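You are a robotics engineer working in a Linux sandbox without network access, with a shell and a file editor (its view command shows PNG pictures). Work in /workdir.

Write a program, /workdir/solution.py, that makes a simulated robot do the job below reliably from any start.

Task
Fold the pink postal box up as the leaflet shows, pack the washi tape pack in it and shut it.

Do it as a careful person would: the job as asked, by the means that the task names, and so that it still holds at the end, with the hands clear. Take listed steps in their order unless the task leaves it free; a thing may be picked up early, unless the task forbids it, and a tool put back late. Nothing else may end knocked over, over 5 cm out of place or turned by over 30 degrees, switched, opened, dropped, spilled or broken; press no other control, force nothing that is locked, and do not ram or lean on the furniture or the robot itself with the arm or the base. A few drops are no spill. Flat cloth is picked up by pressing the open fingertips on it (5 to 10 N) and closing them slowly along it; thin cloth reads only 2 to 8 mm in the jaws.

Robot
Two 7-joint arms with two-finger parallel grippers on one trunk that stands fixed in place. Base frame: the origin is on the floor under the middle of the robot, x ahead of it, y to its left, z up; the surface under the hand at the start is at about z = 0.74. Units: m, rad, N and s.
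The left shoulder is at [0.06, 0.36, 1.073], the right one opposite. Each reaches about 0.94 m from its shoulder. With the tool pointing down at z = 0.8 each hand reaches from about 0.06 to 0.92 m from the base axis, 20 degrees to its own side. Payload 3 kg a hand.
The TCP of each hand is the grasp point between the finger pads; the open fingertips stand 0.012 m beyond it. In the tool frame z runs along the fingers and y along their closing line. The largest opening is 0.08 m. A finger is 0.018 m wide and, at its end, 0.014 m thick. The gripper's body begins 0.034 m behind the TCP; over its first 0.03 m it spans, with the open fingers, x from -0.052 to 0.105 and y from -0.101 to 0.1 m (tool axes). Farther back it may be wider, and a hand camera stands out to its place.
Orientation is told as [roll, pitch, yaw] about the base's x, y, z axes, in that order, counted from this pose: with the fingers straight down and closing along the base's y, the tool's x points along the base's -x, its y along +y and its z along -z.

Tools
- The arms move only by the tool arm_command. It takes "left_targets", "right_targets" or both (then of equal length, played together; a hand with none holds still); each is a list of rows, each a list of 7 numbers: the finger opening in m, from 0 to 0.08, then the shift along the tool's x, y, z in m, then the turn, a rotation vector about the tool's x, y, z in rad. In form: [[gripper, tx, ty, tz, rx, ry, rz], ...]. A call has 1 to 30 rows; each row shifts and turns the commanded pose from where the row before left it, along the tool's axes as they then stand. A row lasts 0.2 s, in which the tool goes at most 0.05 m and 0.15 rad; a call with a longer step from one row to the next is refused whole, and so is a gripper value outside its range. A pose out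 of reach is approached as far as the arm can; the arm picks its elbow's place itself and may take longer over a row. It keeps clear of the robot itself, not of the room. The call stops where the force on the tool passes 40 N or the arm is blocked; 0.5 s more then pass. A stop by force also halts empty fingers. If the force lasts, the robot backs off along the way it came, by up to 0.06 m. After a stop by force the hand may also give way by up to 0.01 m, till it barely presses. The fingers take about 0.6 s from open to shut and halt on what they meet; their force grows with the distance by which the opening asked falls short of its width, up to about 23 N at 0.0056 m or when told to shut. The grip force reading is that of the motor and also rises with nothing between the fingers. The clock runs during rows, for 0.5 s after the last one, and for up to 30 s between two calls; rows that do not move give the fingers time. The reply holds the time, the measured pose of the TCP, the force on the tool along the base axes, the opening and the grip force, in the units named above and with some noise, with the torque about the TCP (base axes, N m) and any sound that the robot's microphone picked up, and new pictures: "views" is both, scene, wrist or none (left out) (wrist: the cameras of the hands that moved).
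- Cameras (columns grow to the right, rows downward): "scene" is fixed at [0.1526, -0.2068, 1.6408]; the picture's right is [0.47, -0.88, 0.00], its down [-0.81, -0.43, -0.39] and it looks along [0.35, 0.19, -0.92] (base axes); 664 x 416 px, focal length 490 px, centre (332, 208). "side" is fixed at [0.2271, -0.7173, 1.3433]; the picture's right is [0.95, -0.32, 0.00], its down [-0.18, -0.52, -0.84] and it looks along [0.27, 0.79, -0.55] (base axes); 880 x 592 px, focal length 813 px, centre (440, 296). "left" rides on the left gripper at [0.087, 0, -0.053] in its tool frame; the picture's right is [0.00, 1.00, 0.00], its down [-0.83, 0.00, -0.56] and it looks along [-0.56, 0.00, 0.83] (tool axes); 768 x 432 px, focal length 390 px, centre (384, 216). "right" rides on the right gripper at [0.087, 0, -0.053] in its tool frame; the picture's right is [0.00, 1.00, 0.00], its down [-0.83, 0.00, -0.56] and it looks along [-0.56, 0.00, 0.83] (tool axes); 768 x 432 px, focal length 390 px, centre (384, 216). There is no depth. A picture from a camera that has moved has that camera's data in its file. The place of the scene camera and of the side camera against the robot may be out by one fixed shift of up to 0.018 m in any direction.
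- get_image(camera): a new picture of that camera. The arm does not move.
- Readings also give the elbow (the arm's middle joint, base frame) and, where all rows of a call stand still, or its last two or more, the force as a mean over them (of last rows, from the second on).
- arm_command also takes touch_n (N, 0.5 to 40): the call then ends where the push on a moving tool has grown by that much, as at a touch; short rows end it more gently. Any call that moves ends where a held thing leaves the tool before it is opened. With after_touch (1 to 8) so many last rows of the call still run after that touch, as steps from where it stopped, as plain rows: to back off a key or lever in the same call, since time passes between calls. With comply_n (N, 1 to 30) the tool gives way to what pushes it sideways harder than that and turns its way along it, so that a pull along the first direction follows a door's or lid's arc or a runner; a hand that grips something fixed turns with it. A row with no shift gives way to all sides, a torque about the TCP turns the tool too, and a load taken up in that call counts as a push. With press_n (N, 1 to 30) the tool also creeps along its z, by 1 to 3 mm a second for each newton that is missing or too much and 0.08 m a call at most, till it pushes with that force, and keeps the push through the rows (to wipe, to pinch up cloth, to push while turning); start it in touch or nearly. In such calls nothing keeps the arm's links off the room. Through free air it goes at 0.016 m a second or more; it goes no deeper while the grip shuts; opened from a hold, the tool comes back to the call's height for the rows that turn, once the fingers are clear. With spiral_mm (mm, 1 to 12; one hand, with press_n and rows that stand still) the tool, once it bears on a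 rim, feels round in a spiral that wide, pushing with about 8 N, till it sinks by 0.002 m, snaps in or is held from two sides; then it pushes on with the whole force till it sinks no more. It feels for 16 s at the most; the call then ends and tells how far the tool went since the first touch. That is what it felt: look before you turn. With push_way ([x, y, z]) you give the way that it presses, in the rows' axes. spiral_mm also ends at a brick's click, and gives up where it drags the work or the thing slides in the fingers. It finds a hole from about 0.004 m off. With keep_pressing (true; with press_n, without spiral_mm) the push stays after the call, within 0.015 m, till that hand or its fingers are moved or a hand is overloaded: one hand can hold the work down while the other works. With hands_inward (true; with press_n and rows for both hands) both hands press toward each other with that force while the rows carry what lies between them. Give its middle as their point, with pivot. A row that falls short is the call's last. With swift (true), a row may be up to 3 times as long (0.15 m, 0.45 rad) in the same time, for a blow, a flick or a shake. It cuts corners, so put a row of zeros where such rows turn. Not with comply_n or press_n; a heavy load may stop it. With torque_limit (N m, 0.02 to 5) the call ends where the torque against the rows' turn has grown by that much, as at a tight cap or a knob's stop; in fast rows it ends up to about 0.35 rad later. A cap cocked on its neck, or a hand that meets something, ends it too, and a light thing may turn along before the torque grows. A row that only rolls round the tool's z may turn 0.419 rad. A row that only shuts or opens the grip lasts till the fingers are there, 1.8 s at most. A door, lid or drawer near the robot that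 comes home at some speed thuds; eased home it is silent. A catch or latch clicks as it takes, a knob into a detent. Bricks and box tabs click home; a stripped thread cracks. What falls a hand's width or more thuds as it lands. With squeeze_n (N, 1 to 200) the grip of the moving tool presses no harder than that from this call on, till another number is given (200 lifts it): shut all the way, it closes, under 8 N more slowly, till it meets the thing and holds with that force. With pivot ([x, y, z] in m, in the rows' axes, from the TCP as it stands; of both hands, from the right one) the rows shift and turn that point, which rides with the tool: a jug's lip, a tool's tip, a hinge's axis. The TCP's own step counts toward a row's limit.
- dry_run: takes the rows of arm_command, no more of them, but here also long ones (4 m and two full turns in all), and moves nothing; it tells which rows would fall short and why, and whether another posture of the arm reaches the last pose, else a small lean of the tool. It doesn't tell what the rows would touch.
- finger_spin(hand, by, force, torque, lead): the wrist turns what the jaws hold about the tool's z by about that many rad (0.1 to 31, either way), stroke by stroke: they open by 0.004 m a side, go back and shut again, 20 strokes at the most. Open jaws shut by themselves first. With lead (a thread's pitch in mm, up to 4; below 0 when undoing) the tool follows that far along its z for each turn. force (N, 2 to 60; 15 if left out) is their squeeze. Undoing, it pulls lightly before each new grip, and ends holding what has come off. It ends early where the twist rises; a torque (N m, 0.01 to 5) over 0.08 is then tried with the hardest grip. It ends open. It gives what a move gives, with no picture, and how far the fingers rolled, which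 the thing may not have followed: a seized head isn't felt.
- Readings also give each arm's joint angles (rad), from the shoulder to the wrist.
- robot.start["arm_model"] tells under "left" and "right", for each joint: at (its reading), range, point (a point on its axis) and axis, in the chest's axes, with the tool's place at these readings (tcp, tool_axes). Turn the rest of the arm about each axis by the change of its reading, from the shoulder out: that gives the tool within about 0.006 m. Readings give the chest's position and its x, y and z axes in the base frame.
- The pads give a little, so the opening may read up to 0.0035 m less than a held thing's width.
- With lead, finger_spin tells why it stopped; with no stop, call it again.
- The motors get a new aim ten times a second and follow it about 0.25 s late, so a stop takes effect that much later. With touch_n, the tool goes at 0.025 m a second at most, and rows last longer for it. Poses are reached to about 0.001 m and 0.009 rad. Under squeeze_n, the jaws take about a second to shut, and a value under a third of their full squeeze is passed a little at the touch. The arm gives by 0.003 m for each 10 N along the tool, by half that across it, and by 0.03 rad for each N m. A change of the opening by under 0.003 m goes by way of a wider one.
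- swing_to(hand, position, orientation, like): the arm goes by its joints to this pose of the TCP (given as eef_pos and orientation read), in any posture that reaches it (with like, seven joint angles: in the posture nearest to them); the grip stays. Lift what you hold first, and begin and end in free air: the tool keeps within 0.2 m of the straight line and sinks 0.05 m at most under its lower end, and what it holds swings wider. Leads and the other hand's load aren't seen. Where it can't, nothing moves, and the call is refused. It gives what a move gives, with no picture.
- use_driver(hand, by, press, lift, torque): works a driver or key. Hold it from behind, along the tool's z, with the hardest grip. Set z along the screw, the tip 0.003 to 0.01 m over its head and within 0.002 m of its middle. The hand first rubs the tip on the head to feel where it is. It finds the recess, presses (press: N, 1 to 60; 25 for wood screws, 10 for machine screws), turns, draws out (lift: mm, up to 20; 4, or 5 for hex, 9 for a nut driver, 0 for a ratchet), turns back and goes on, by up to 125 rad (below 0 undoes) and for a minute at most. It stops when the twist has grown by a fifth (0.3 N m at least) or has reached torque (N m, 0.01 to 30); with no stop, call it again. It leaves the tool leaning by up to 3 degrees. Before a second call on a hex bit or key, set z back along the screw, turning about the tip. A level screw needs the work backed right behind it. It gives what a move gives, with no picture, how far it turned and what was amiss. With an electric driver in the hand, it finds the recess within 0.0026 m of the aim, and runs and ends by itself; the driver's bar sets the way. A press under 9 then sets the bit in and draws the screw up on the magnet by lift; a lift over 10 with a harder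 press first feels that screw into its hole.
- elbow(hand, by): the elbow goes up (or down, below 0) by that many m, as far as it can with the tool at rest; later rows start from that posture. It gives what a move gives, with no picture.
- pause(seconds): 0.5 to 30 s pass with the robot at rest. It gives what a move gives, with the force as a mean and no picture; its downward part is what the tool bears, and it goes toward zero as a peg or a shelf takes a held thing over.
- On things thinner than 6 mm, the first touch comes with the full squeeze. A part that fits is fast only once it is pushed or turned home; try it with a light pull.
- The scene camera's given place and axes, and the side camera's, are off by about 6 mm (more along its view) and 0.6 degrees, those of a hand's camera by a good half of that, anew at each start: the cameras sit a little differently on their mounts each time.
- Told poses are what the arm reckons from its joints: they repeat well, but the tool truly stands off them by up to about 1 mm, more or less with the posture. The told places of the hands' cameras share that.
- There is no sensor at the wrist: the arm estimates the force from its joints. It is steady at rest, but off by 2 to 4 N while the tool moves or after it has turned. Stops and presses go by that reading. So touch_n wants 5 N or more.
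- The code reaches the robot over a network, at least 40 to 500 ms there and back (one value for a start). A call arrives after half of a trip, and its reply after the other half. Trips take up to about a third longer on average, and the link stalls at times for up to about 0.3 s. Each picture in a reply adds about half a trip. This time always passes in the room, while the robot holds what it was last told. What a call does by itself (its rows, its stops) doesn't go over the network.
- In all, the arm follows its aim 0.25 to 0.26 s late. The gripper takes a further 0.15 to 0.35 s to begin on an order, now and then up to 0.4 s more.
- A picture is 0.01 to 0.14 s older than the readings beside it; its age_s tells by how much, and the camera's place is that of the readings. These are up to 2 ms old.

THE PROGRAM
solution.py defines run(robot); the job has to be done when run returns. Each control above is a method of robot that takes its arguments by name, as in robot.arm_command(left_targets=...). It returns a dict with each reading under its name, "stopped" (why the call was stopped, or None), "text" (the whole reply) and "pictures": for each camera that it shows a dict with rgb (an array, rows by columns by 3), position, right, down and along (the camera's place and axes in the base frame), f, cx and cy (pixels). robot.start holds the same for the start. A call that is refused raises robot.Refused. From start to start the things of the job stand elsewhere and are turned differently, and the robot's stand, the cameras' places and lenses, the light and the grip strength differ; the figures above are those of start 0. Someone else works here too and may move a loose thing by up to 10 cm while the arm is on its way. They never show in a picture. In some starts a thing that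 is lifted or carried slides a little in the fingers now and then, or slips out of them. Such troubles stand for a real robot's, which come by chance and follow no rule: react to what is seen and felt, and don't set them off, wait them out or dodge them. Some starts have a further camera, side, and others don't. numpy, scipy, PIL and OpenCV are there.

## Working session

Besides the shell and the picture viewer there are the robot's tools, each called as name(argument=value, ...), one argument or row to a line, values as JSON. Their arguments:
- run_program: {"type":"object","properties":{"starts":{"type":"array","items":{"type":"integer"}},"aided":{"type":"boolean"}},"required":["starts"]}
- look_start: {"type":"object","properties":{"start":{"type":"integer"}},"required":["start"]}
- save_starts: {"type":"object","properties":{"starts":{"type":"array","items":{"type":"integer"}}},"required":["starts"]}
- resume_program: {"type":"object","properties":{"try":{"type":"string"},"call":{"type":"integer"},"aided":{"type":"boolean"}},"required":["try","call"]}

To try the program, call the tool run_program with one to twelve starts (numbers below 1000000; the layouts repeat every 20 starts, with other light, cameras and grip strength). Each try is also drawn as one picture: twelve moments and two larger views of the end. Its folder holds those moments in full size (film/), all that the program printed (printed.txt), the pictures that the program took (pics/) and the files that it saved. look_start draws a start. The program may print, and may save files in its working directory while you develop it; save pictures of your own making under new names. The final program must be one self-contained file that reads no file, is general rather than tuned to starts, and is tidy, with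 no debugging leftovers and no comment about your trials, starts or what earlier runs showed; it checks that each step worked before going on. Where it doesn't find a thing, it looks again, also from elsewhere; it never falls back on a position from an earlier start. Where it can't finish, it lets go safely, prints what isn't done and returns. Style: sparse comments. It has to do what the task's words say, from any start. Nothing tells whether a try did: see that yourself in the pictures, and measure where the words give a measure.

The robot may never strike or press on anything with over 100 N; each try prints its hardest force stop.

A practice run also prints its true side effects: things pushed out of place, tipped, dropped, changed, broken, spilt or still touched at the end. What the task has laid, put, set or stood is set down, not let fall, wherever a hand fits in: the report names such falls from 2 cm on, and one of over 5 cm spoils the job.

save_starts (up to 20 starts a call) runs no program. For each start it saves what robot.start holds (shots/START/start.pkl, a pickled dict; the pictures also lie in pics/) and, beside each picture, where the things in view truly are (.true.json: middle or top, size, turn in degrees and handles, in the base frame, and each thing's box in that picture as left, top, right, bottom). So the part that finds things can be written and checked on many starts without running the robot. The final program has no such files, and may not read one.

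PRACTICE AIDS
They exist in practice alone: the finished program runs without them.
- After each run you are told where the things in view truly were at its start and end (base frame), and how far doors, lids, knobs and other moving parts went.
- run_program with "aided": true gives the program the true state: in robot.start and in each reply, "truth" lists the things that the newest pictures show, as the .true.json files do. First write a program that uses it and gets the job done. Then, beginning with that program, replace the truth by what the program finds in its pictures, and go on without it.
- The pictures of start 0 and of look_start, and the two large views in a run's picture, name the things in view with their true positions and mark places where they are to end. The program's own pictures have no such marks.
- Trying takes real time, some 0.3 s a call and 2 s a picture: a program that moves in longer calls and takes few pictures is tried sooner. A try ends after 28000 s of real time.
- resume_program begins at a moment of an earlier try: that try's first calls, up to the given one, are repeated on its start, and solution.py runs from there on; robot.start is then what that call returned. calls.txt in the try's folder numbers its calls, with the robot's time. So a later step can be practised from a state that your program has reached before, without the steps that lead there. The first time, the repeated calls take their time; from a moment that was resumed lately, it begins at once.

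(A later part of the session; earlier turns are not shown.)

View /workdir/pics/r1.png

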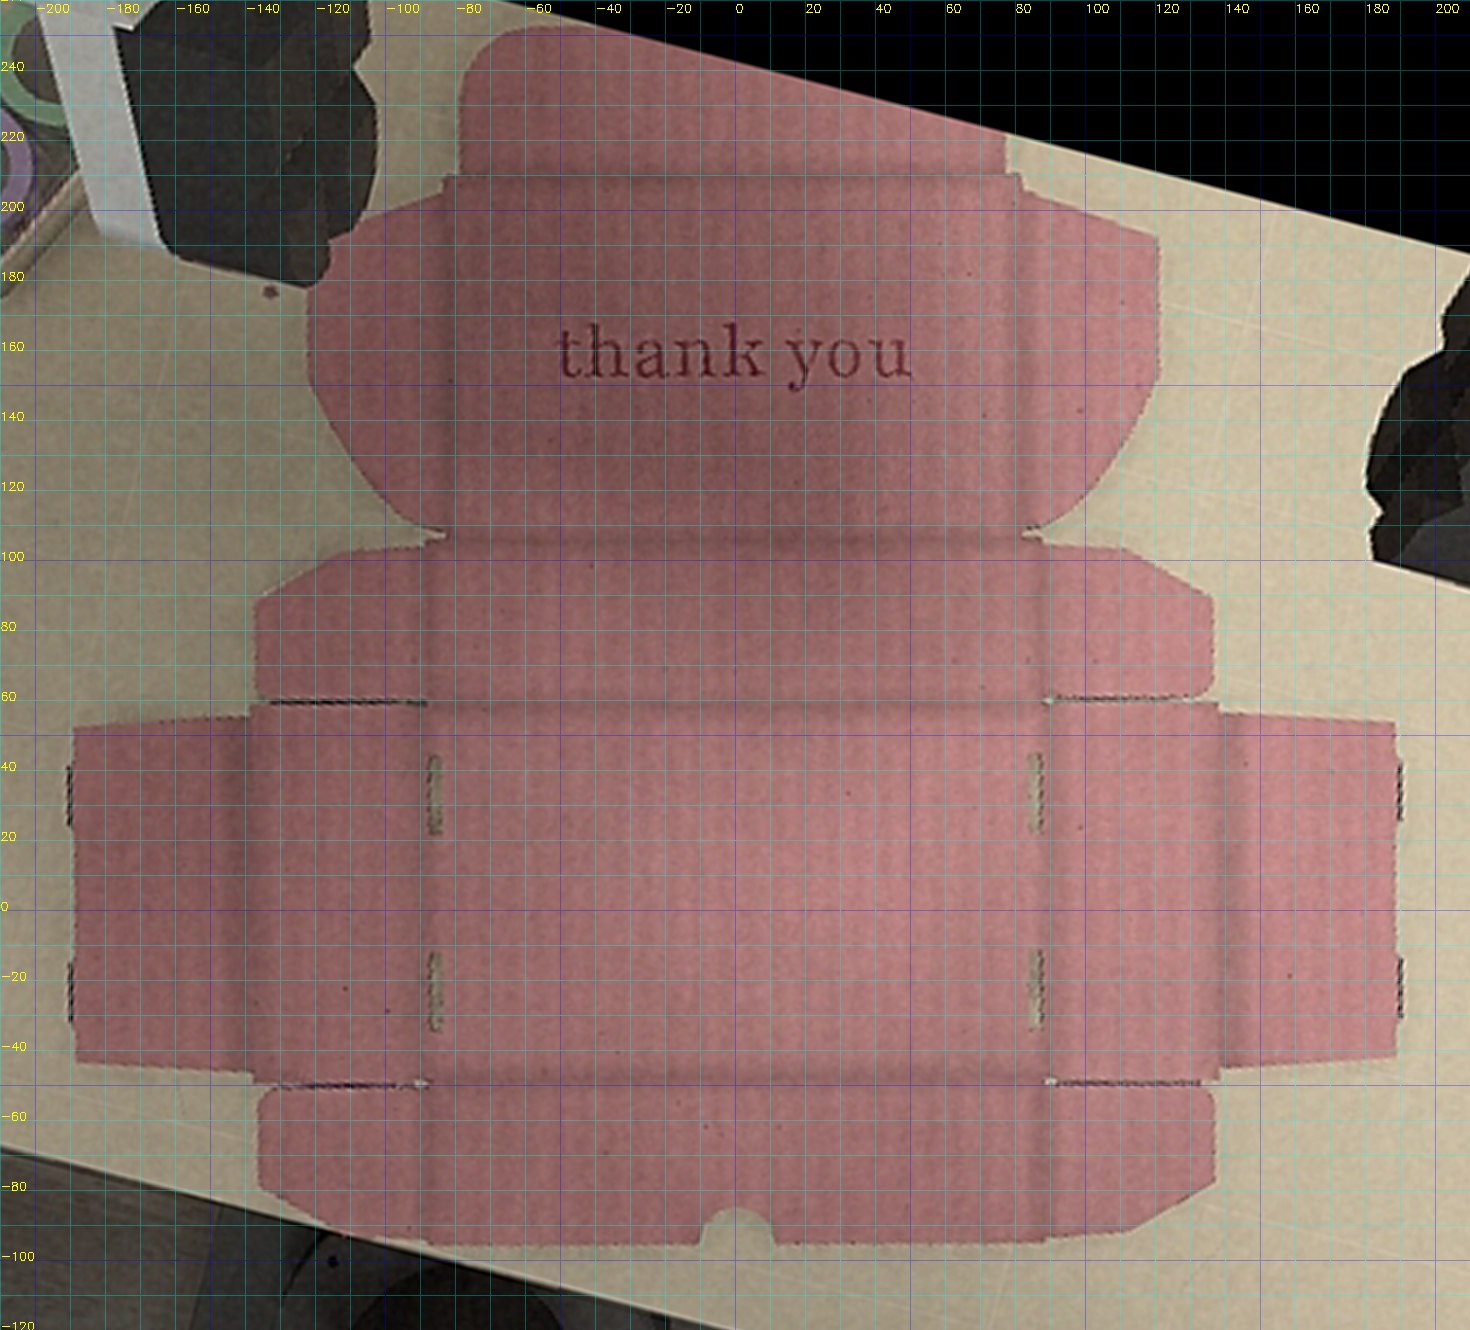

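View /workdir/pics/r2.png

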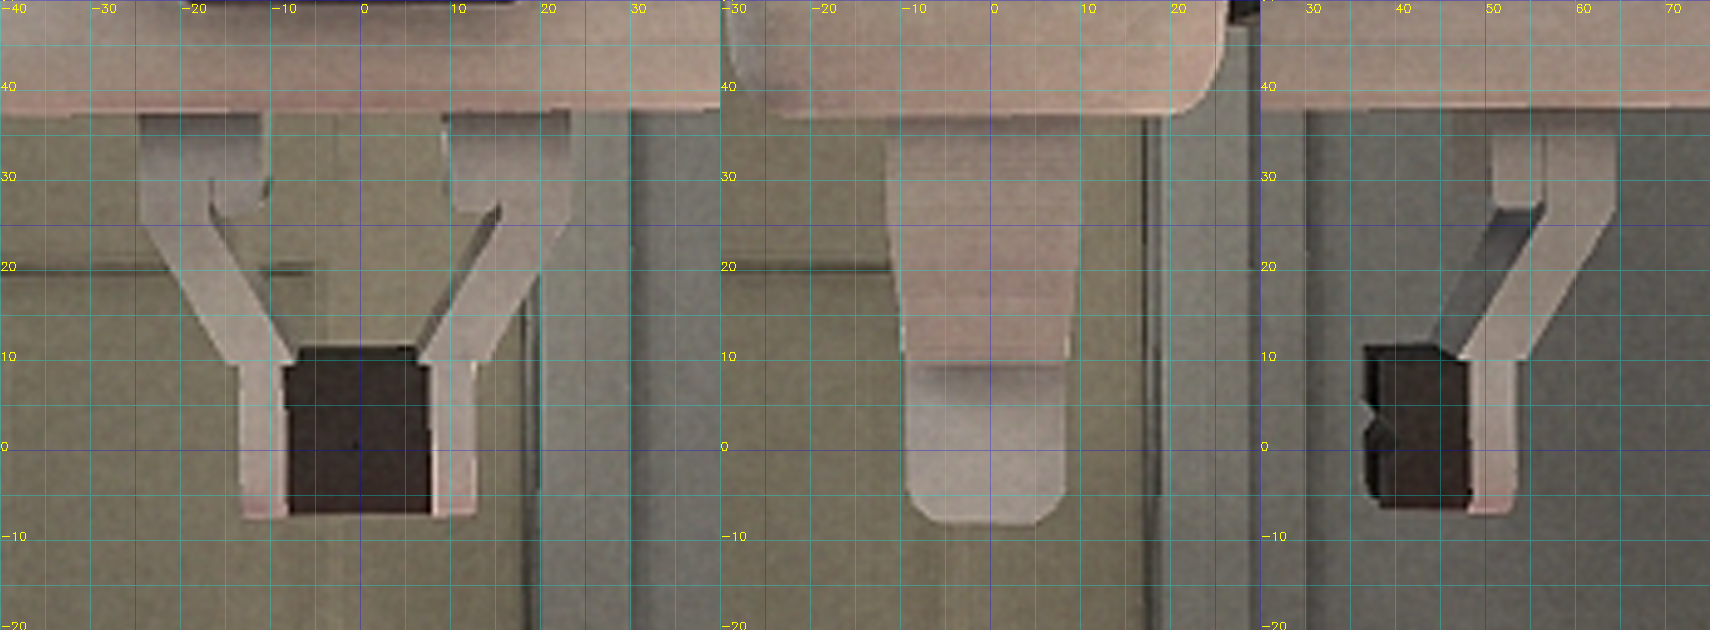

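View /workdir/pics/r3.png

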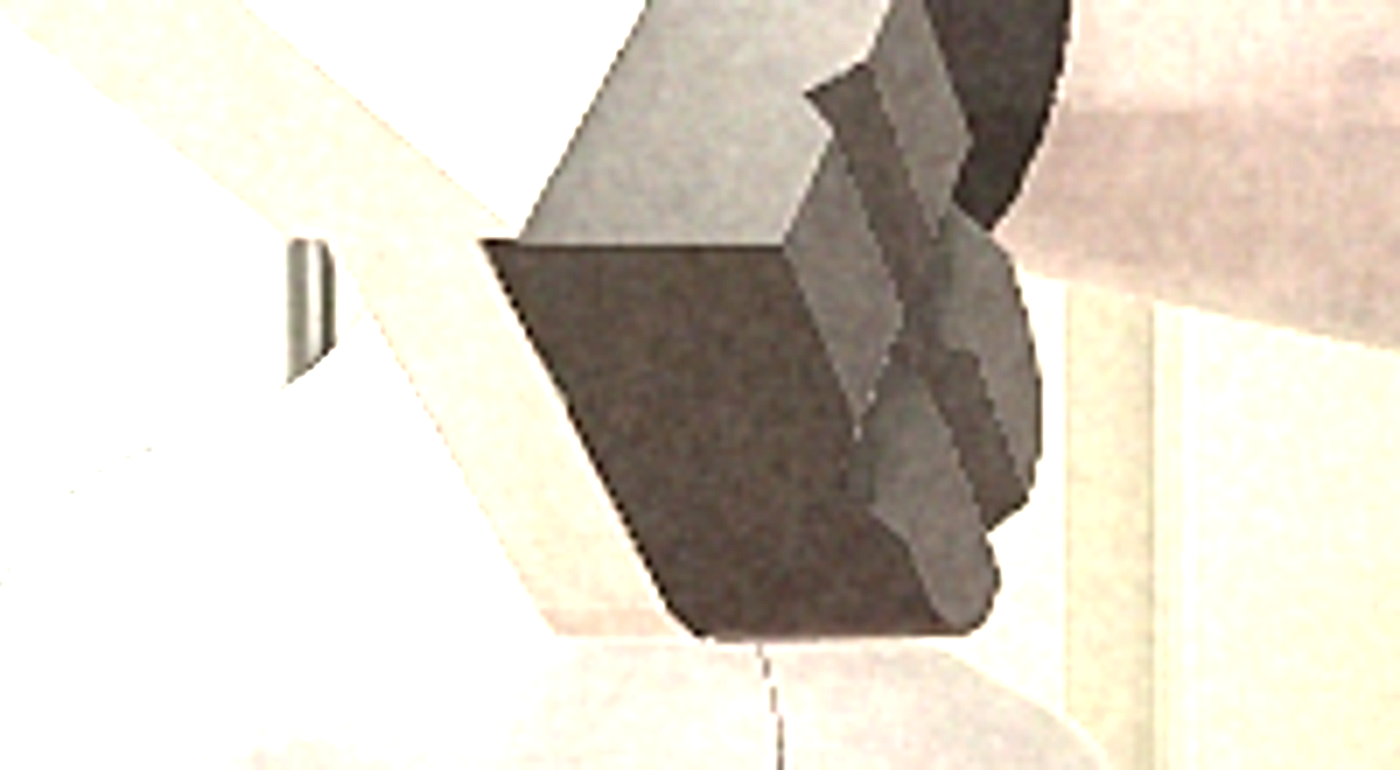

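```bash
cd /workdir; cat > dev/base1.py <<'EOF'
import numpy as np, cv2, json, pickle
from scipy.spatial.transform import Rotation as Rot
from PIL import Image
np.set_printoptions(suppress=True, precision=1, linewidth=200)
R0 = np.diag([-1., 1., -1.])
L, Rr = 'left', 'right'
def rpy2R(o): return Rot.from_euler('xyz', o).as_matrix() @ R0
def rot(ax, deg): return Rot.from_euler(ax, deg, degrees=True).as_matrix()
def ori(cam, lean=0, toward=0):
    """tool axes in the box frame: camera side at azimuth cam (0:+u, 90:+v); hand leans toward azimuth"""
    base = rot('z', cam) @ np.diag([1., -1., -1.])
    return rot('z', toward) @ rot('y', lean) @ rot('z', -toward) @ base
SHORT = {'front wall':'F','back wall':'B','left front ear':'lfe','left back ear':'lbe','right front ear':'rfe','right back ear':'rbe',
 'left outer wall':'LO','left wall top':'LT','left inner wall':'LI','right outer wall':'RO','right wall top':'RT','right inner wall':'RI',
 'lid':'lid','left lid wing':'lw','right lid wing':'rw','tuck flap':'tk'}
TIP = 9.0
class Bot:
    def __init__(s, robot):
        s.r = robot; s.last = robot.start; s.p={}; s.R={}; s.g={}
        s.O=np.zeros(3); s.B=np.eye(3); s.T={}; s.ang={}
        s.logf=open('log.txt','w')
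        if 'left_eef_pos' not in s.last: s.last=robot.pause(seconds=.5)
        for h in (L,Rr):
            s.sync(h); s.g[h]=min(.08,max(0,s.last[h+'_grip_width']))
        s.truth(robot.start)
    def log(s,*a):
        print(*a,file=s.logf,flush=True)
    def sync(s,h):
        s.p[h]=np.array(s.last[h+'_eef_pos']); s.R[h]=rpy2R(s.last[h+'_orientation'])
    def truth(s,r):
        s.ang={}
        for t in r.get('truth') or []:
            s.T[t['name']]=t
            k=SHORT.get(t['name'][16:])
            if k: s.ang[k]=t['now']
    def frame(s):
        b=s.T['pink postal box']; s.O=np.array([*b['centre'][:2],.74]); s.B=rot('z',b['yaw'])
    def loc(s,p): return s.B.T@(np.array(p)-s.O)*1000
    def pose(s,p,R,at=(0,0,TIP)):
        Rw=s.B@R
        return s.O+s.B@np.array(p,float)/1000-Rw@np.array(at,float)/1000, Rw
    def rows(s,h,path):
        p,R=s.p[h],s.R[h]; out=[]
        for q,Q,g in path:
            out.append([float(x) for x in (g,*(R.T@(q-p)),*Rot.from_matrix(R.T@Q).as_rotvec())]); p,R=q,Q
        return out
    def play(s,W,v=.04,w=.14,tag='',**kw):
        n=len(next(iter(W.values()))); P={h:[] for h in W}; cur={h:(s.p[h],s.R[h],s.g[h]) for h in W}
        for i in range(n):
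            rv={h:Rot.from_matrix(cur[h][1].T@W[h][i][1]).as_rotvec() for h in W}
            m=int(max(1,*[np.ceil(np.linalg.norm(W[h][i][0]-cur[h][0])/v) for h in W],*[np.ceil(np.linalg.norm(rv[h])/w) for h in W]))
            for h in W:
                g=W[h][i][2] if len(W[h][i])>2 and W[h][i][2] is not None else cur[h][2]
                for k in range(1,m+1):
                    P[h].append((cur[h][0]+(W[h][i][0]-cur[h][0])*k/m,cur[h][1]@Rot.from_rotvec(rv[h]*k/m).as_matrix(),g))
                cur[h]=P[h][-1]
        N=len(P[h])
        for a in range(0,N,30):
            s.last=s.r.arm_command(**{h+'_targets':s.rows(h,P[h][a:a+30]) for h in W},**kw)
            for h in W: s.p[h],s.R[h],s.g[h]=P[h][a:a+30][-1]
            if s.last['stopped']:
                for h in W: s.sync(h)
                break
        s.truth(s.last); s.report(tag,list(W))
        return s.last
    def go(s,h,p,R,g=None,at=(0,0,TIP),**kw):
        return s.play({h:[(*s.pose(p,R,at),None if g is None else g/1000)]},**kw)
    def path(s,h,pts,at=(0,0,TIP),**kw):
        return s.play({h:[(*s.pose(x[0],x[1],at),x[2]/1000 if len(x)>2 else None) for x in pts]},**kw)
    def tip(s,h): return s.loc(np.array(s.last[h+'_eef_pos'])+rpy2R(s.last[h+'_orientation'])[:,2]*TIP/1000)
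    def report(s,tag,hs=()):
        r=s.last; o=f"[{r['t']:.0f}] {tag}"
        for h in hs:
            e=s.B.T@(np.array(r[h+'_eef_pos'])-s.p[h])*1000
            o+=f" {h[0]}{s.tip(h)} e{e} F{s.B.T@np.array(r[h+'_force'])} g{r[h+'_grip_width']*1000:.1f}"
        b=s.T.get('pink postal box')
        if b: o+=f" |box{s.loc(b['centre']).round()} {b['yaw']:.0f}/{b['tilt']}"
        o+=' '+' '.join(f"{k}={s.ang[k]:.0f}" for k in SHORT.values() if abs(s.ang.get(k,0))>=1)
        known=('t:','left_','right_','chest','left joints allow','right joints allow')
        o+=''.join(' !!'+l for l in r['text'].split('\n') if not l.startswith(known))
        s.log(' '.join(o.split()))
    def pause(s,t,tag='pause',hs=()):
        s.last=s.r.pause(seconds=t); s.truth(s.last); s.report(tag,hs)
    def pic(s,*cams):
        for c in cams:
            r=s.r.get_image(camera=c); s.truth(r)
        s.report('pic '+' '.join(cams))
        return r['pictures'][c]
EOF
cat dev/base1.py > solution.py; cat >> solution.py <<'EOF'
def run(robot):
    b=Bot(robot); b.frame()
    RR=ori(0); RL=ori(0,35,180)
    b.go(Rr,(40,-70,150),RR,g=80)
    b.pic('right','side')
    b.go(Rr,(230,-60,8),RR,g=0)
    for z in (4,3,2,1,0,-1,-2):
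        b.go(Rr,(230,-60,z),RR,tag=f'z{z}')
    b.go(Rr,(230,-60,60),RR,g=40)
    b.go(L,(-60,20,100),RL,g=30)
    for z in (10,5,3,1,-1):
        b.go(L,(-60,20,z),RL,tag=f'z{z}')
    at=(0,20,TIP)
    RR=ori(0,6,90)
    RR=ori(0,5,-90)
    b.go(Rr,(50,-106,30),RR,at=at)
    b.go(Rr,(50,-106,1.5),RR,at=at,v=.01)
    b.pic('right','side')
    for v in (-103,-101,-100,-99):
        b.go(Rr,(50,v,1.5),RR,at=at)
    for a in (5,10,20,30):
        b.go(Rr,(50,-53.5-45.5*np.cos(np.radians(a)),1.5+45.5*np.sin(np.radians(a))),RR,at=at,tag=f'a{a}')
    b.pic('right','side')
EOF
```

```text
(no output)
```

run_program(
  starts=[1],
  aided=true,
)

```text
start 1: the program ran to its end; ended at 36 s after 32 calls; force stops 2, the hardest at 40 N; side effects: post box is still touched; picture: runs/003_start1/film.png
truly, at the start (base frame, m): pink postal box middle [0.486, -0.123, 0.741], turned -97.0 degrees; washi tape pack middle [0.45, 0.088, 0.751], turned 9.0 degrees; pink postal box inside top [0.49, -0.123, 0.742], turned -97.0 degrees; pink postal box left inner wall middle [0.506, 0.043, 0.741], turned to -0.0 degrees (shut 90.0, open 0.0); pink postal box left wall top middle [0.503, 0.017, 0.741], turned to -0.0 degrees (shut 90.0, open 0.0); pink postal box right inner wall middle [0.466, -0.289, 0.741], turned to 0.0 degrees (shut 90.0, open 0.0); pink postal box left outer wall middle [0.499, -0.009, 0.741], turned to -0.0 degrees (shut 90.0, open 0.0); pink postal box left back ear middle [0.574, -0.021, 0.741], turned to 0.0 degrees (shut 90.0, open 0.0); pink postal box right wall top middle [0.469, -0.263, 0.741], turned to 0.0 degrees (shut 90.0, open 0.0); pink postal box right outer wall middle [0.472, -0.237, 0.741], turned to -0.0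 degrees (shut 90.0, open 0.0); pink postal box left front ear middle [0.424, -0.003, 0.741], turned to -0.0 degrees (shut 90.0, open 0.0); pink postal box right back ear middle [0.548, -0.243, 0.741], turned to 0.0 degrees (shut 90.0, open 0.0); letter peg middle [0.47, -0.55, 0.767], turned -90.0 degrees; letter peg middle [0.525, -0.55, 0.767], turned -90.0 degrees; letter peg middle [0.58, -0.55, 0.767], turned -90.0 degrees; pink postal box left lid wing middle [0.653, -0.042, 0.741], turned to 0.0 degrees (shut 90.0, open 0.0)
truly, at the end (base frame, m): pink postal box middle [0.488, -0.124, 0.741], turned -96.0 degrees; washi tape pack middle [0.45, 0.088, 0.751], turned 9.0 degrees; pink postal box inside top [0.492, -0.124, 0.742], turned -96.0 degrees; pink postal box left outer wall middle [0.5, -0.01, 0.741], turned to 0.0 degrees (shut 90.0, open 0.0); pink postal box front wall middle [0.411, -0.116, 0.741], turned to 0.1 degrees (shut 90.0, open 0.0); pink postal box right front ear middle [0.4, -0.226, 0.741], turned to -0.0 degrees (shut 90.0, open 0.0); pink postal box left back ear middle [0.575, -0.021, 0.741], turned to 0.0 degrees (shut 90.0, open 0.0); pink postal box left wall top middle [0.503, 0.016, 0.741], turned to -0.0 degrees (shut 90.0, open 0.0); pink postal box back wall middle [0.565, -0.132, 0.741], turned to -0.0 degrees (shut 90.0, open 0.0); pink postal box left inner wall middle [0.506, 0.042, 0.741], turned to -0.0 degrees (shut 90.0, open 0.0); pink postal box left front ear middle [0.424, -0.005, 0.741], turned to 0.0 degrees (shut 90.0, open 0.0); pink postal box right outer wall middle [0.475, -0.238, 0.741], turned to 0.0 degrees (shut 90.0, open 0.0); pink postal box right wall top middle [0.472, -0.264, 0.741], turned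 to -0.0 degrees (shut 90.0, open 0.0); pink postal box left lid wing middle [0.654, -0.042, 0.741], turned to 0.0 degrees (shut 90.0, open 0.0); pink postal box right inner wall middle [0.469, -0.29, 0.741], turned to -0.0 degrees (shut 90.0, open 0.0); pink postal box lid middle [0.641, -0.141, 0.741], turned to 0.0 degrees (shut 90.0, open 0.0)
truly, parts that move: pink postal box left inner wall turns from 90 (shut) to 0 (open) degrees: -0 at the start, -0 to -0 on the way, -0 at the end; pink postal box left wall top turns from 90 (shut) to 0 (open) degrees: -0 at the start, -0 to -0 on the way, -0 at the end; pink postal box right inner wall turns from 90 (shut) to 0 (open) degrees: 0 at the start, 0 to 0 on the way, -0 at the end; pink postal box left outer wall turns from 90 (shut) to 0 (open) degrees: -0 at the start, -0 to -0 on the way, 0 at the end; pink postal box left back ear turns from 90 (shut) to 0 (open) degrees: 0 at the start, 0 to 0 on the way, 0 at the end; pink postal box right wall top turns from 90 (shut) to 0 (open) degrees: 0 at the start, 0 to 0 on the way, -0 at the end; pink postal box right outer wall turns from 90 (shut) to 0 (open) degrees: -0 at the start, -0 to -0 on the way, 0 at the end; pink postal box left front ear turns from 90 (shut) to 0 (open) degrees: -0 at the start, -0 to -0 on the way, 0 at the end
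```

```bash
cd /workdir; d=$(ls -d runs/*/ | tail -1); ls $d $d/pics | grep -v json | tr '\n' ' '; cat $d/log.txt
```

```text
runs/003_start1/: calls.txt film film.png log.txt pics printed.txt solution.py  runs/003_start1//pics: 000_left.png 000_right.png 000_scene.png 000_side.png 002_right.png 003_side.png 025_right.png 026_side.png 037_right.png 038_side.png [3] r[ 39.9 -70. 149. ] e[-0.1 0. -1. ] F[-0.9 -0.5 1. ] g80.1 |box[0. 0. 1.] -97/0
[3] pic right side |box[0. 0. 1.] -97/0
[6] r[230.2 -60.1 7.4] e[ 0.2 -0.1 -0.6] F[-1.1 1.6 1.2] g0.0 |box[0. 0. 1.] -97/0
[7] z4 r[230.4 -59.9 4.2] e[0.4 0.1 0.2] F[-1.7 -0.7 1.3] g0.0 |box[0. 0. 1.] -97/0
[8] z3 r[230.2 -59.9 3.4] e[0. 0. 0.] F[-1.5 1.1 -0.6] g6.0 |box[0. 0. 1.] -97/0 !!stops so far: 1, the hardest at 40 N !!stopped in row 1 (right hand): the force on the tool passed its limit at 40 N (the readings are from after the stop); the commanded pose is now the measured one
[9] z2 r[230.2 -60. 3.3] e[0.2 0. 1.3] F[-0.3 -1.1 7.6] g0.0 |box[0. 0. 1.] -97/0 !!stops so far: 1, the hardest at 40 N
[10] z1 r[230.2 -60. 3.3] e[0.2 0. 2.3] F[ 0.1 -2.6 10. ] g0.0 |box[0. 0. 1.] -97/0 !!stops so far: 1, the hardest at 40 N
[11] z0 r[230.2 -60. 3.3] e[0.2 0. 3.3] F[ 0.1 -2.8 13.2] g0.0 |box[0. 0. 1.] -97/0 !!stops so far: 1, the hardest at 40 N
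[12] z-1 r[230.2 -60. 3.3] e[0.2 0. 4.3] F[ 0.3 -3.4 15.9] g0.0 |box[0. 0. 1.] -97/0 !!stops so far: 1, the hardest at 40 N
[13] z-2 r[230.2 -60. 3.3] e[0.2 0. 5.3] F[ 0.2 -4.2 19.4] g0.0 |box[0. 0. 1.] -97/0 !!stops so far: 1, the hardest at 40 N
[16] r[229.8 -60.1 60. ] e[-0.2 -0.1 0. ] F[-2.6 1.2 -0.8] g40.0 |box[0. 0. 1.] -97/0 !!stops so far: 1, the hardest at 40 N
[19] l[-59.7 19.8 99.6] e[ 0.4 -0.2 -0.4] F[-0.4 -1. 0.9] g29.9 |box[0. 0. 1.] -97/0 !!stops so far: 1, the hardest at 40 N
[20] z10 l[-59.8 19.8 11.2] e[ 0.3 -0.2 1.2] F[0.7 1.8 1.6] g29.9 |box[0. 0. 1.] -97/0 !!stops so far: 1, the hardest at 40 N
[21] z5 l[-60. 19.8 9.6] e[ 0.1 -0.2 4.6] F[-0.6 -1.9 13.4] g29.9 |box[0. 0. 1.] -97/0 !!stops so far: 1, the hardest at 40 N
[22] z3 l[-60. 19.8 9.6] e[ 0.1 -0.2 6.6] F[-1. -2.7 16. ] g29.9 |box[0. 0. 1.] -97/0 !!stops so far: 1, the hardest at 40 N
[23] z1 l[-60. 19.8 9.5] e[ 0.1 -0.2 8.5] F[-1.3 -4.2 20.8] g29.9 |box[0. 0. 1.] -97/0 !!stops so far: 1, the hardest at 40 N
[24] z-1 l[-60. 19.9 9.4] e[ 0.1 -0.1 10.4] F[-1.9 -5.5 25.4] g29.9 |box[0. 0. 1.] -97/0 !!stops so far: 1, the hardest at 40 N
[26] r[ 50.1 -87. 31.2] e[ 0.1 -0.9 -0.5] F[-1.4 0.3 2. ] g40.0 |box[0. 0. 1.] -97/0 !!stops so far: 1, the hardest at 40 N
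[27] r[ 50.4 -85.5 5.9] e[0. 0. 0.] F[-1.4 0.8 0.1] g40.0 |box[0. 0. 1.] -97/0 !!stops so far: 2, the hardest at 40 N !!stopped in row 3 (right hand): the force on the tool passed its limit at 40 N (the readings are from after the stop); the commanded pose is now the measured one
[27] pic right side |box[0. 0. 1.] -97/0 !!stops so far: 2, the hardest at 40 N !!stopped in row 3 (right hand): the force on the tool passed its limit at 40 N (the readings are from after the stop); the commanded pose is now the measured one
[29] r[ 50.4 -85.1 5.6] e[ 0.3 -1.9 2.4] F[ 0.1 -5.3 10.4] g40.6 |box[0. 0. 1.] -97/0 !!stops so far: 2, the hardest at 40 N
[30] r[ 50.2 -85. 5.8] e[ 0.2 -3.8 2.6] F[ -1.3 -11.2 10.2] g41.1 |box[0. 0. 1.] -97/0 !!stops so far: 2, the hardest at 40 N
[31] r[ 50.2 -82.5 5.8] e[ 0.2 -2.3 2.6] F[-2.1 -8.4 18.2] g41.1 |box[0. 0. 1.] -97/0 !!stops so far: 2, the hardest at 40 N
[32] r[ 50.1 -82.4 5.8] e[ 0.1 -3.3 2.6] F[ -1.7 -10.6 10.6] g41.1 |box[0. 0. 1.] -97/0 !!stops so far: 2, the hardest at 40 N
[32] a5 r[ 50.3 -79.2 6.9] e[ 0.3 -0.3 -0.3] F[-1.5 -2.4 0.8] g40.3 |box[1. 2. 1.] -96/0 !!stops so far: 2, the hardest at 40 N
[33] a10 r[ 49.6 -78.5 11.6] e[-0.4 -0.2 0.5] F[-1.1 0.9 0.5] g40.0 |box[1. 2. 1.] -96/0 !!stops so far: 2, the hardest at 40 N
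[34] a20 r[ 50.4 -76.3 18.7] e[ 0.4 -0. -0.1] F[-0. 0.4 0.6] g40.0 |box[1. 2. 1.] -96/0 !!stops so far: 2, the hardest at 40 N
[35] a30 r[ 50.3 -73.2 26. ] e[ 0.3 -0.3 0. ] F[-1.2 -0.4 1.8] g40.0 |box[1. 2. 1.] -96/0 !!stops so far: 2, the hardest at 40 N
[35] pic right side |box[1. 2. 1.] -96/0 !!stops so far: 2, the hardest at 40 N
```

```bash
cd /workdir; sed -i 's/^TIP = 9.0/TIP = 12.2/; s/known=(/known=("stops so far",/' dev/base1.py
cat dev/base1.py > solution.py; cat >> solution.py <<'EOF'
def run(robot):
    b=Bot(robot); b.frame()
    RR=ori(0); RL=ori(0,35,180)
    b.go(Rr,(40,-70,150),RR,g=80)
    b.pic('right')
    for lean,tw in ((0,0),(5,0),(10,0),(20,0),(30,0),(40,0),(5,90),(10,90),(20,90)):
        R=ori(180,lean,tw) if tw==0 else ori(-90,lean,0)
        if tw==0: R=ori(-90,lean,90)
        b.go(Rr,(235,-20,16),R,g=0)
        b.path(Rr,[((235,-20,z),R) for z in np.arange(9,-3,-.5)],touch_n=6,tag=f'lean {lean} {tw}')
        b.go(Rr,b.tip(Rr)-[0,0,1.5],R,tag=f'   lean {lean} {tw}')
        b.go(Rr,(235,-20,16),R,g=0)
    b.go(Rr,(230,-60,60),RR)
    b.go(L,(-60,20,100),RL,g=30)
    b.go(L,(-60,20,10),RL,g=30)
    b.go(L,(-60,20,2),RL,v=.0005)
    at=(0,-13.2,TIP)
    RR=ori(0)
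    b.go(Rr,(50,-106,30),RR,at=at)
    b.go(Rr,(50,-106,2.5),RR,at=at,v=.01)
    b.go(Rr,(50,-106,.4),RR,at=at,v=.0003)
    b.pic('right','side')
    for v in (-103,-101,-100,-99):
        b.go(Rr,(50,v,.4),RR,at=at,v=.0005)
    for a in (5,10,20,30):
        b.go(Rr,(50,-53.5-45.5*np.cos(np.radians(a)),.4+45.5*np.sin(np.radians(a))),RR,at=at,tag=f'a{a}')
    b.pic('right','side')
EOF
cat > dev/last.sh <<'EOF'
cd /workdir; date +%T; for d in $(ls -d runs/*/ | tail -${1:-1}); do echo == $d $(ls $d/pics | grep -v json | grep -v ^000 | tr '\n' ' '); cat $d/log.txt | tail -${2:-200}; done
EOF
```

```text
(no output)
```

run_program(
  starts=[1],
  aided=true,
)

```text
start 1: the program ran to its end; ended at 99 s after 57 calls; force stops 0; side effects: post box is still touched; picture: runs/004_start1/film.png
truly, at the start (base frame, m): pink postal box middle [0.486, -0.123, 0.741], turned -97.0 degrees; washi tape pack middle [0.45, 0.088, 0.751], turned 9.0 degrees; pink postal box inside top [0.49, -0.123, 0.742], turned -97.0 degrees; pink postal box left inner wall middle [0.506, 0.043, 0.741], turned to -0.0 degrees (shut 90.0, open 0.0); pink postal box left wall top middle [0.503, 0.017, 0.741], turned to -0.0 degrees (shut 90.0, open 0.0); pink postal box right inner wall middle [0.466, -0.289, 0.741], turned to 0.0 degrees (shut 90.0, open 0.0); pink postal box left outer wall middle [0.499, -0.009, 0.741], turned to -0.0 degrees (shut 90.0, open 0.0); pink postal box left back ear middle [0.574, -0.021, 0.741], turned to 0.0 degrees (shut 90.0, open 0.0); pink postal box right wall top middle [0.469, -0.263, 0.741], turned to 0.0 degrees (shut 90.0, open 0.0); pink postal box right outer wall middle [0.472, -0.237, 0.741], turned to -0.0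 degrees (shut 90.0, open 0.0); pink postal box left front ear middle [0.424, -0.003, 0.741], turned to -0.0 degrees (shut 90.0, open 0.0); pink postal box right back ear middle [0.548, -0.243, 0.741], turned to 0.0 degrees (shut 90.0, open 0.0); letter peg middle [0.47, -0.55, 0.767], turned -90.0 degrees; letter peg middle [0.525, -0.55, 0.767], turned -90.0 degrees; letter peg middle [0.58, -0.55, 0.767], turned -90.0 degrees; pink postal box left lid wing middle [0.653, -0.042, 0.741], turned to 0.0 degrees (shut 90.0, open 0.0)
truly, at the end (base frame, m): pink postal box middle [0.488, -0.123, 0.741], turned -96.0 degrees; washi tape pack middle [0.449, 0.088, 0.751], turned 9.0 degrees; pink postal box inside top [0.492, -0.124, 0.742], turned -96.0 degrees; pink postal box left outer wall middle [0.5, -0.009, 0.741], turned to 0.0 degrees (shut 90.0, open 0.0); pink postal box front wall middle [0.411, -0.115, 0.741], turned to 0.0 degrees (shut 90.0, open 0.0); pink postal box left back ear middle [0.575, -0.021, 0.741], turned to 0.2 degrees (shut 90.0, open 0.0); pink postal box right front ear middle [0.4, -0.226, 0.741], turned to 0.0 degrees (shut 90.0, open 0.0); pink postal box left wall top middle [0.503, 0.017, 0.741], turned to -0.0 degrees (shut 90.0, open 0.0); pink postal box back wall middle [0.565, -0.132, 0.741], turned to 0.1 degrees (shut 90.0, open 0.0); pink postal box left inner wall middle [0.506, 0.043, 0.741], turned to -0.0 degrees (shut 90.0, open 0.0); pink postal box left front ear middle [0.424, -0.004, 0.741], turned to 0.0 degrees (shut 90.0, open 0.0); pink postal box right outer wall middle [0.475, -0.238, 0.741], turned to -0.0 degrees (shut 90.0, open 0.0); pink postal box left lid wing middle [0.654, -0.041, 0.741], turned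 to 0.2 degrees (shut 90.0, open 0.0); pink postal box right wall top middle [0.472, -0.264, 0.741], turned to -0.0 degrees (shut 90.0, open 0.0); pink postal box lid middle [0.641, -0.14, 0.741], turned to -0.0 degrees (shut 90.0, open 0.0); pink postal box right inner wall middle [0.469, -0.29, 0.741], turned to -0.0 degrees (shut 90.0, open 0.0)
truly, parts that move: pink postal box left inner wall turns from 90 (shut) to 0 (open) degrees: -0 at the start, -0 to -0 on the way, -0 at the end; pink postal box left wall top turns from 90 (shut) to 0 (open) degrees: -0 at the start, -0 to -0 on the way, -0 at the end; pink postal box right inner wall turns from 90 (shut) to 0 (open) degrees: 0 at the start, 0 to 0 on the way, -0 at the end; pink postal box left outer wall turns from 90 (shut) to 0 (open) degrees: -0 at the start, -0 to -0 on the way, 0 at the end; pink postal box left back ear turns from 90 (shut) to 0 (open) degrees: 0 at the start, 0 to 0.2 on the way, 0.2 at the end; pink postal box right wall top turns from 90 (shut) to 0 (open) degrees: 0 at the start, 0 to 0 on the way, -0 at the end; pink postal box right outer wall turns from 90 (shut) to 0 (open) degrees: -0 at the start, -0 to -0 on the way, -0 at the end; pink postal box left front ear turns from 90 (shut) to 0 (open) degrees: -0 at the start, -0 to -0 on the way, 0 at the end
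```

```bash
sh /workdir/dev/last.sh
```

```text
00:14:32
== runs/004_start1/ 002_right.png 059_right.png 060_side.png 070_right.png 072_side.png
[3] r[ 39.9 -70.1 149.3] e[-0.1 -0.1 -0.7] F[-0.9 -0.6 1. ] g80.1 |box[0. 0. 1.] -97/0
[3] pic right |box[0. 0. 1.] -97/0
[7] r[235.6 -19.5 14.9] e[ 0.5 0.5 -1.1] F[-0.5 -0.4 0.5] g0.0 |box[0. 0. 1.] -97/0
[12] lean 0 0 r[235.2 -19.5 0.3] e[0. 0. 0.] F[-0.8 -0.5 -0.5] g0.0 |box[0. 0. 1.] -97/0 !!stopped in row 22 (right hand): the force on the tool changed by as much as was asked; the commanded pose now lies on the row's line, as far along as the tool got
[13] lean 0 0 r[235.1 -19.5 0.3] e[-0. 0. 1.5] F[-0.5 -1.3 2.5] g0.0 |box[0. 0. 1.] -97/0
[14] r[235.4 -20.6 15.7] e[ 0.4 -0.7 -0.3] F[ 0.7 0.7 -0.1] g0.0 |box[0. 0. 1.] -97/0
[15] r[234.7 -21. 15.9] e[-0.3 -1. -0.1] F[-0.3 -0. 0.1] g0.0 |box[0. 0. 1.] -97/0
[20] lean 5 0 r[235. -21.1 0.8] e[0. 0. 0.] F[ 0.8 -0.9 0.9] g0.0 |box[0. 0. 1.] -97/0 !!stopped in row 22 (right hand): the force on the tool changed by as much as was asked; the commanded pose now lies on the row's line, as far along as the tool got
[21] lean 5 0 r[235. -21. 0.9] e[-0. 0.2 1.5] F[ 1.5 -1.5 5.9] g0.0 |box[0. 0. 1.] -97/0
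[22] r[234.7 -19.9 15.7] e[-0.4 0.2 -0.4] F[ 0.6 -0.5 -0.9] g0.0 |box[0. 0. 1.] -97/0
[23] r[234.4 -19.7 16.2] e[-0.6 0.3 0.2] F[ 0.4 -0.9 2. ] g0.0 |box[0. 0. 1.] -97/0
[28] lean 10 0 r[234.8 -20.1 1.8] e[0. 0. 0.] F[ 0.6 -0.1 0.4] g0.0 |box[0. 0. 1.] -97/0 !!stopped in row 20 (right hand): the force on the tool changed by as much as was asked; the commanded pose now lies on the row's line, as far along as the tool got
[28] lean 10 0 r[234.8 -20. 1.7] e[0. 0.1 1.4] F[ 0.8 -0.7 3.3] g0.0 |box[0. 0. 1.] -97/0
[29] r[234.8 -20.1 16.1] e[-0.2 -0. 0.1] F[-1.8 -1.2 -2. ] g0.0 |box[0. 0. 1.] -97/0
[30] r[234.8 -19.8 15.8] e[-0.1 0.2 -0.2] F[-1.6 -0.2 -1.2] g0.0 |box[0. 0. 1.] -97/0
[35] lean 20 0 r[235.3 -19.1 3. ] e[0. 0. 0.] F[ 1.8 0.2 -0.3] g0.0 |box[0. 0. 1.] -97/0 !!stopped in row 16 (right hand): the force on the tool changed by as much as was asked; the commanded pose now lies on the row's line, as far along as the tool got
[36] lean 20 0 r[235.2 -19. 3.1] e[-0.1 0.2 1.5] F[1.7 0.2 4. ] g0.0 |box[0. 0. 1.] -97/0
[37] r[234.8 -20.1 15.5] e[-0.2 -0.1 -0.6] F[-0.2 0.7 0.2] g0.0 |box[0. 0. 1.] -97/0
[38] r[235.3 -20.9 15.9] e[ 0.2 -0.8 -0.1] F[-0.6 -0.7 0.9] g0.0 |box[0. 0. 1.] -97/0
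[41] lean 30 0 r[235. -20.3 4.6] e[0. 0. 0.] F[1.7 2.4 0.9] g0.0 |box[0. 0. 1.] -97/0 !!stopped in row 13 (right hand): the force on the tool changed by as much as was asked; the commanded pose now lies on the row's line, as far along as the tool got
[42] lean 30 0 r[235. -20.3 4.6] e[-0. 0. 1.5] F[1.5 1. 4.1] g0.0 |box[0. 0. 1.] -97/0
[43] r[234.6 -19.6 15.6] e[-0.4 0.4 -0.4] F[0.1 2.4 0.3] g0.0 |box[0. 0. 1.] -97/0
[44] r[235. -19.6 16.3] e[0.1 0.4 0.3] F[1. 2.3 0. ] g0.0 |box[0. 0. 1.] -97/0
[47] lean 40 0 r[235.1 -19.6 5.8] e[0. 0. 0.] F[-1.3 0. 2.1] g0.0 |box[0. 0. 1.] -97/0 !!stopped in row 9 (right hand): the force on the tool changed by as much as was asked; the commanded pose now lies on the row's line, as far along as the tool got
[48] lean 40 0 r[235.1 -19.6 5.8] e[0.1 0. 1.5] F[-1.2 -1.2 5.6] g0.0 |box[0. 0. 1.] -97/0
[49] r[234.2 -20.5 15.5] e[-0.7 -0.5 -0.5] F[ 0. -1.1 0.2] g0.0 |box[0. 0. 1.] -97/0
[51] r[235.4 -20.3 16.3] e[ 0.5 -0.3 0.2] F[ 1.7 -2.5 -0.6] g0.0 |box[0. 0. 1.] -97/0
[55] lean 5 90 r[234.3 -20.1 1.3] e[0. 0. 0.] F[-1.2 -0.1 -0.4] g0.0 |box[0. 0. 1.] -97/0 !!stopped in row 19 (right hand): the force on the tool changed by as much as was asked; the commanded pose now lies on the row's line, as far along as the tool got
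[56] lean 5 90 r[234.5 -19.7 1.1] e[0.1 0.3 1.4] F[-1.5 0.5 2.9] g0.0 |box[0. 0. 1.] -97/0
[57] r[234.9 -20.2 15.7] e[-0.1 -0.2 -0.3] F[-1.1 1.5 0.8] g0.0 |box[0. 0. 1.] -97/0
[58] r[234.6 -20.2 15.8] e[-0.5 -0.3 -0.2] F[-2.3 0.8 1.7] g0.0 |box[0. 0. 1.] -97/0
[62] lean 10 90 r[235.1 -19.9 2.4] e[0. 0. 0.] F[ 1. -1.2 0.5] g0.0 |box[0. 0. 1.] -97/0 !!stopped in row 17 (right hand): the force on the tool changed by as much as was asked; the commanded pose now lies on the row's line, as far along as the tool got
[63] lean 10 90 r[235.2 -20. 2.4] e[ 0. -0.1 1.5] F[ 0.5 -3.1 7. ] g0.0 |box[0. 0. 1.] -97/0
[64] r[235.4 -20.6 15.4] e[ 0.5 -0.6 -0.6] F[ 0.1 -1.3 -0.2] g0.0 |box[0. 0. 1.] -97/0
[65] r[234.7 -20.6 15.8] e[-0.4 -0.6 -0.2] F[ 0.8 -0.4 -0.9] g0.0 |box[0. 0. 1.] -97/0
[68] lean 20 90 r[235. -20.6 4.7] e[0. 0. 0.] F[ 0.1 -0.5 1.4] g0.0 |box[0. 0. 1.] -97/0 !!stopped in row 11 (right hand): the force on the tool changed by as much as was asked; the commanded pose now lies on the row's line, as far along as the tool got
[69] lean 20 90 r[235. -20.4 4.6] e[0. 0.2 1.4] F[-1.4 -1.4 8.1] g0.0 |box[0. 0. 1.] -97/0
[70] r[235.4 -20.2 15.5] e[ 0.5 -0.1 -0.5] F[-1.3 0.5 1.1] g0.0 |box[0. 0. 1.] -97/0
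[73] r[230.1 -59.6 60. ] e[0.1 0.4 0. ] F[-2.3 -1. 1.8] g0.0 |box[0. 0. 1.] -97/0
[76] l[-60.3 19.8 100.6] e[-0.2 -0.1 0.6] F[-0.2 0.6 0.5] g30.2 |box[0. 0. 1.] -97/0
[78] l[-59.4 20.4 10.1] e[0.6 0.5 0.1] F[0.9 0.4 1.4] g30.2 |box[0. 0. 1.] -97/0
[82] l[-59.8 20.4 6.9] e[0.2 0.4 4.9] F[-1. -2.4 12.8] g30.2 |box[0. 0. 1.] -97/0
[84] r[ 50. -118.2 31.1] e[-0. 1. 1.1] F[-0.6 -0.1 1.3] g0.0 |box[0. 0. 1.] -97/0
[85] r[ 49.5 -119. 2.8] e[-0.4 0.3 0.3] F[-1.8 -0. 2.5] g0.0 |box[0. 0. 1.] -97/0
[87] r[ 50. -118. 0.9] e[0.1 1.2 0.5] F[-2. 0.3 1.1] g0.0 |box[0. 0. 1.] -97/0
[87] pic right side |box[0. 0. 1.] -97/0
[90] r[ 49.8 -116.2 1.2] e[-0.2 0. 0.8] F[-3.4 0.9 2.1] g0.0 |box[0. 0. 1.] -97/0
[92] r[ 50.1 -114. 0.3] e[ 0.2 0.3 -0.1] F[-3.6 -2.2 1.4] g0.0 |box[0. 0. 1.] -97/0
[93] r[ 50.2 -113.8 0.2] e[ 0.2 -0.5 -0.2] F[-1.5 -2.2 1.3] g0.0 |box[0. 0. 1.] -97/0
[94] r[ 50.8 -112.6 0.2] e[ 0.8 -0.3 -0.2] F[-1.5 -3.7 2.4] g0.0 |box[-0. 1. 1.] -96/0
[95] a5 r[ 50.8 -112.6 4.2] e[ 0.8 -0.5 -0.2] F[-1.5 -2.3 -0.3] g0.0 |box[-0. 1. 1.] -96/0 F=4
[96] a10 r[ 50.8 -111.9 7.7] e[ 0.8 -0.3 -0.6] F[-0. -3. -0.5] g0.0 |box[-0. 1. 1.] -96/0 F=9
[97] a20 r[ 50.5 -108.8 16.7] e[0.5 0.7 0.7] F[-1.4 0.4 2.9] g0.0 |box[-0. 2. 1.] -96/0
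[98] a30 r[ 50.4 -105.9 24. ] e[0.5 0.3 0.9] F[-1.1 -0.1 2. ] g0.0 |box[-0. 2. 1.] -96/0
[98] pic right side |box[-0. 2. 1.] -96/0
```

```bash
cd /workdir; sed -i "s/o+=''.join(' !!'+l for/o+=''.join(' !!'+l[:110] for/" dev/base1.py
cat dev/base1.py > solution.py; cat >> solution.py <<'EOF'
def run(robot):
    b=Bot(robot); b.frame()
    RR=ori(0); RL=ori(0,40,180)
    b.go(Rr,(40,-70,150),RR,g=80)
    b.pic('right')
    at=(0,-13.2,TIP)
    b.go(Rr,(50,-106,30),RR,at=at,g=0)
    b.go(L,(-40,0,100),RL,g=70)
    b.go(L,(-40,0,10),RL)
    b.go(L,(-40,0,-3),RL,v=.0005)
    b.go(Rr,(50,-104,2.5),RR,at=at,v=.01)
    b.go(Rr,(50,-104,.4),RR,at=at,v=.0003)
    b.pic('right','side')
    b.go(Rr,(50,-98.5,.4),RR,at=at,v=.0005)
    def arc(a,r): return (50,-53.5-r*np.cos(np.radians(a)),.4+r*np.sin(np.radians(a)))
    for a in (5,10,20,30,40,50):
        b.go(Rr,arc(a,45-a/20),ori(0,a/4,-90),at=at,tag=f'a{a}',v=.003)
    b.go(Rr,arc(50,38),RR,at=at,v=.003)
    b.pic('right','side')
    b.go(L,(-40,0,12),RL); b.go(L,(-40,25,12),RL,g=20); b.go(L,(-40,25,-1),RL,v=.0005)
    for a in (20,70,30,90,30):
        b.path(Rr,[(arc(x,36),RR) for x in np.linspace(b.ang.get('F',50) if a>60 else a,a,4)],at=at,v=.01,tag=f'to {a}')
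        b.pause(3,hs=[Rr])
    b.pause(20)
    b.pic('right','side')
EOF
```

```text
(no output)
```

run_program(
  starts=[1],
  aided=true,
)

```text
start 1: the program ran to its end; ended at 91 s after 36 calls; force stops 0; side effects: post box is still touched; picture: runs/005_start1/film.png
truly, at the start (base frame, m): pink postal box middle [0.486, -0.123, 0.741], turned -97.0 degrees; washi tape pack middle [0.45, 0.088, 0.751], turned 9.0 degrees; pink postal box inside top [0.49, -0.123, 0.742], turned -97.0 degrees; pink postal box left inner wall middle [0.506, 0.043, 0.741], turned to -0.0 degrees (shut 90.0, open 0.0); pink postal box left wall top middle [0.503, 0.017, 0.741], turned to -0.0 degrees (shut 90.0, open 0.0); pink postal box right inner wall middle [0.466, -0.289, 0.741], turned to 0.0 degrees (shut 90.0, open 0.0); pink postal box left outer wall middle [0.499, -0.009, 0.741], turned to -0.0 degrees (shut 90.0, open 0.0); pink postal box left back ear middle [0.574, -0.021, 0.741], turned to 0.0 degrees (shut 90.0, open 0.0); pink postal box right wall top middle [0.469, -0.263, 0.741], turned to 0.0 degrees (shut 90.0, open 0.0); pink postal box right outer wall middle [0.472, -0.237, 0.741], turned to -0.0 degrees (shut 90.0, open 0.0); pink postal box left front ear middle [0.424, -0.003, 0.741], turned to -0.0 degrees (shut 90.0, open 0.0); pink postal box right back ear middle [0.548, -0.243, 0.741], turned to 0.0 degrees (shut 90.0, open 0.0); letter peg middle [0.47, -0.55, 0.767], turned -90.0 degrees; letter peg middle [0.525, -0.55, 0.767], turned -90.0 degrees; letter peg middle [0.58, -0.55, 0.767], turned -90.0 degrees; pink postal box left lid wing middle [0.653, -0.042, 0.741], turned to 0.0 degrees (shut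 90.0, open 0.0)
truly, at the end (base frame, m): pink postal box middle [0.488, -0.124, 0.741], turned -96.0 degrees; washi tape pack middle [0.45, 0.088, 0.751], turned 9.0 degrees; pink postal box inside top [0.492, -0.125, 0.742], turned -96.0 degrees; pink postal box front wall middle [0.411, -0.116, 0.742], turned to 2.6 degrees (shut 90.0, open 0.0); pink postal box back wall middle [0.565, -0.133, 0.741], turned to 0.0 degrees (shut 90.0, open 0.0); pink postal box right front ear middle [0.4, -0.226, 0.742], turned to -0.0 degrees (shut 90.0, open 0.0); pink postal box left outer wall middle [0.501, -0.01, 0.741], turned to 0.0 degrees (shut 90.0, open 0.0); pink postal box left back ear middle [0.576, -0.022, 0.741], turned to 0.0 degrees (shut 90.0, open 0.0); pink postal box left wall top middle [0.504, 0.016, 0.741], turned to -0.0 degrees (shut 90.0, open 0.0); pink postal box left front ear middle [0.425, -0.005, 0.742], turned to 0.0 degrees (shut 90.0, open 0.0); pink postal box left inner wall middle [0.507, 0.042, 0.741], turned to -0.0 degrees (shut 90.0, open 0.0); pink postal box right outer wall middle [0.475, -0.238, 0.741], turned to 0.0 degrees (shut 90.0, open 0.0); pink postal box lid middle [0.641, -0.142, 0.741], turned to -0.0 degrees (shut 90.0, open 0.0); pink postal box right wall top middle [0.472, -0.265, 0.741], turned to -0.0 degrees (shut 90.0, open 0.0); pink postal box left lid wing middle [0.654, -0.042, 0.741], turned to 0.0 degrees (shut 90.0, open 0.0); pink postal box right inner wall middle [0.469, -0.29, 0.741], turned to -0.0 degrees (shut 90.0, open 0.0)
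truly, parts that move: pink postal box left inner wall turns from 90 (shut) to 0 (open) degrees: -0 at the start, -0 to -0 on the way, -0 at the end; pink postal box left wall top turns from 90 (shut) to 0 (open) degrees: -0 at the start, -0 to -0 on the way, -0 at the end; pink postal box right inner wall turns from 90 (shut) to 0 (open) degrees: 0 at the start, 0 to 0 on the way, -0 at the end; pink postal box left outer wall turns from 90 (shut) to 0 (open) degrees: -0 at the start, -0 to -0 on the way, 0 at the end; pink postal box left back ear turns from 90 (shut) to 0 (open) degrees: 0 at the start, 0 to 0 on the way, 0 at the end; pink postal box right wall top turns from 90 (shut) to 0 (open) degrees: 0 at the start, 0 to 0 on the way, -0 at the end; pink postal box right outer wall turns from 90 (shut) to 0 (open) degrees: -0 at the start, -0 to -0 on the way, 0 at the end; pink postal box left front ear turns from 90 (shut) to 0 (open) degrees: -0 at the start, -0 to -0 on the way, 0 at the end
```

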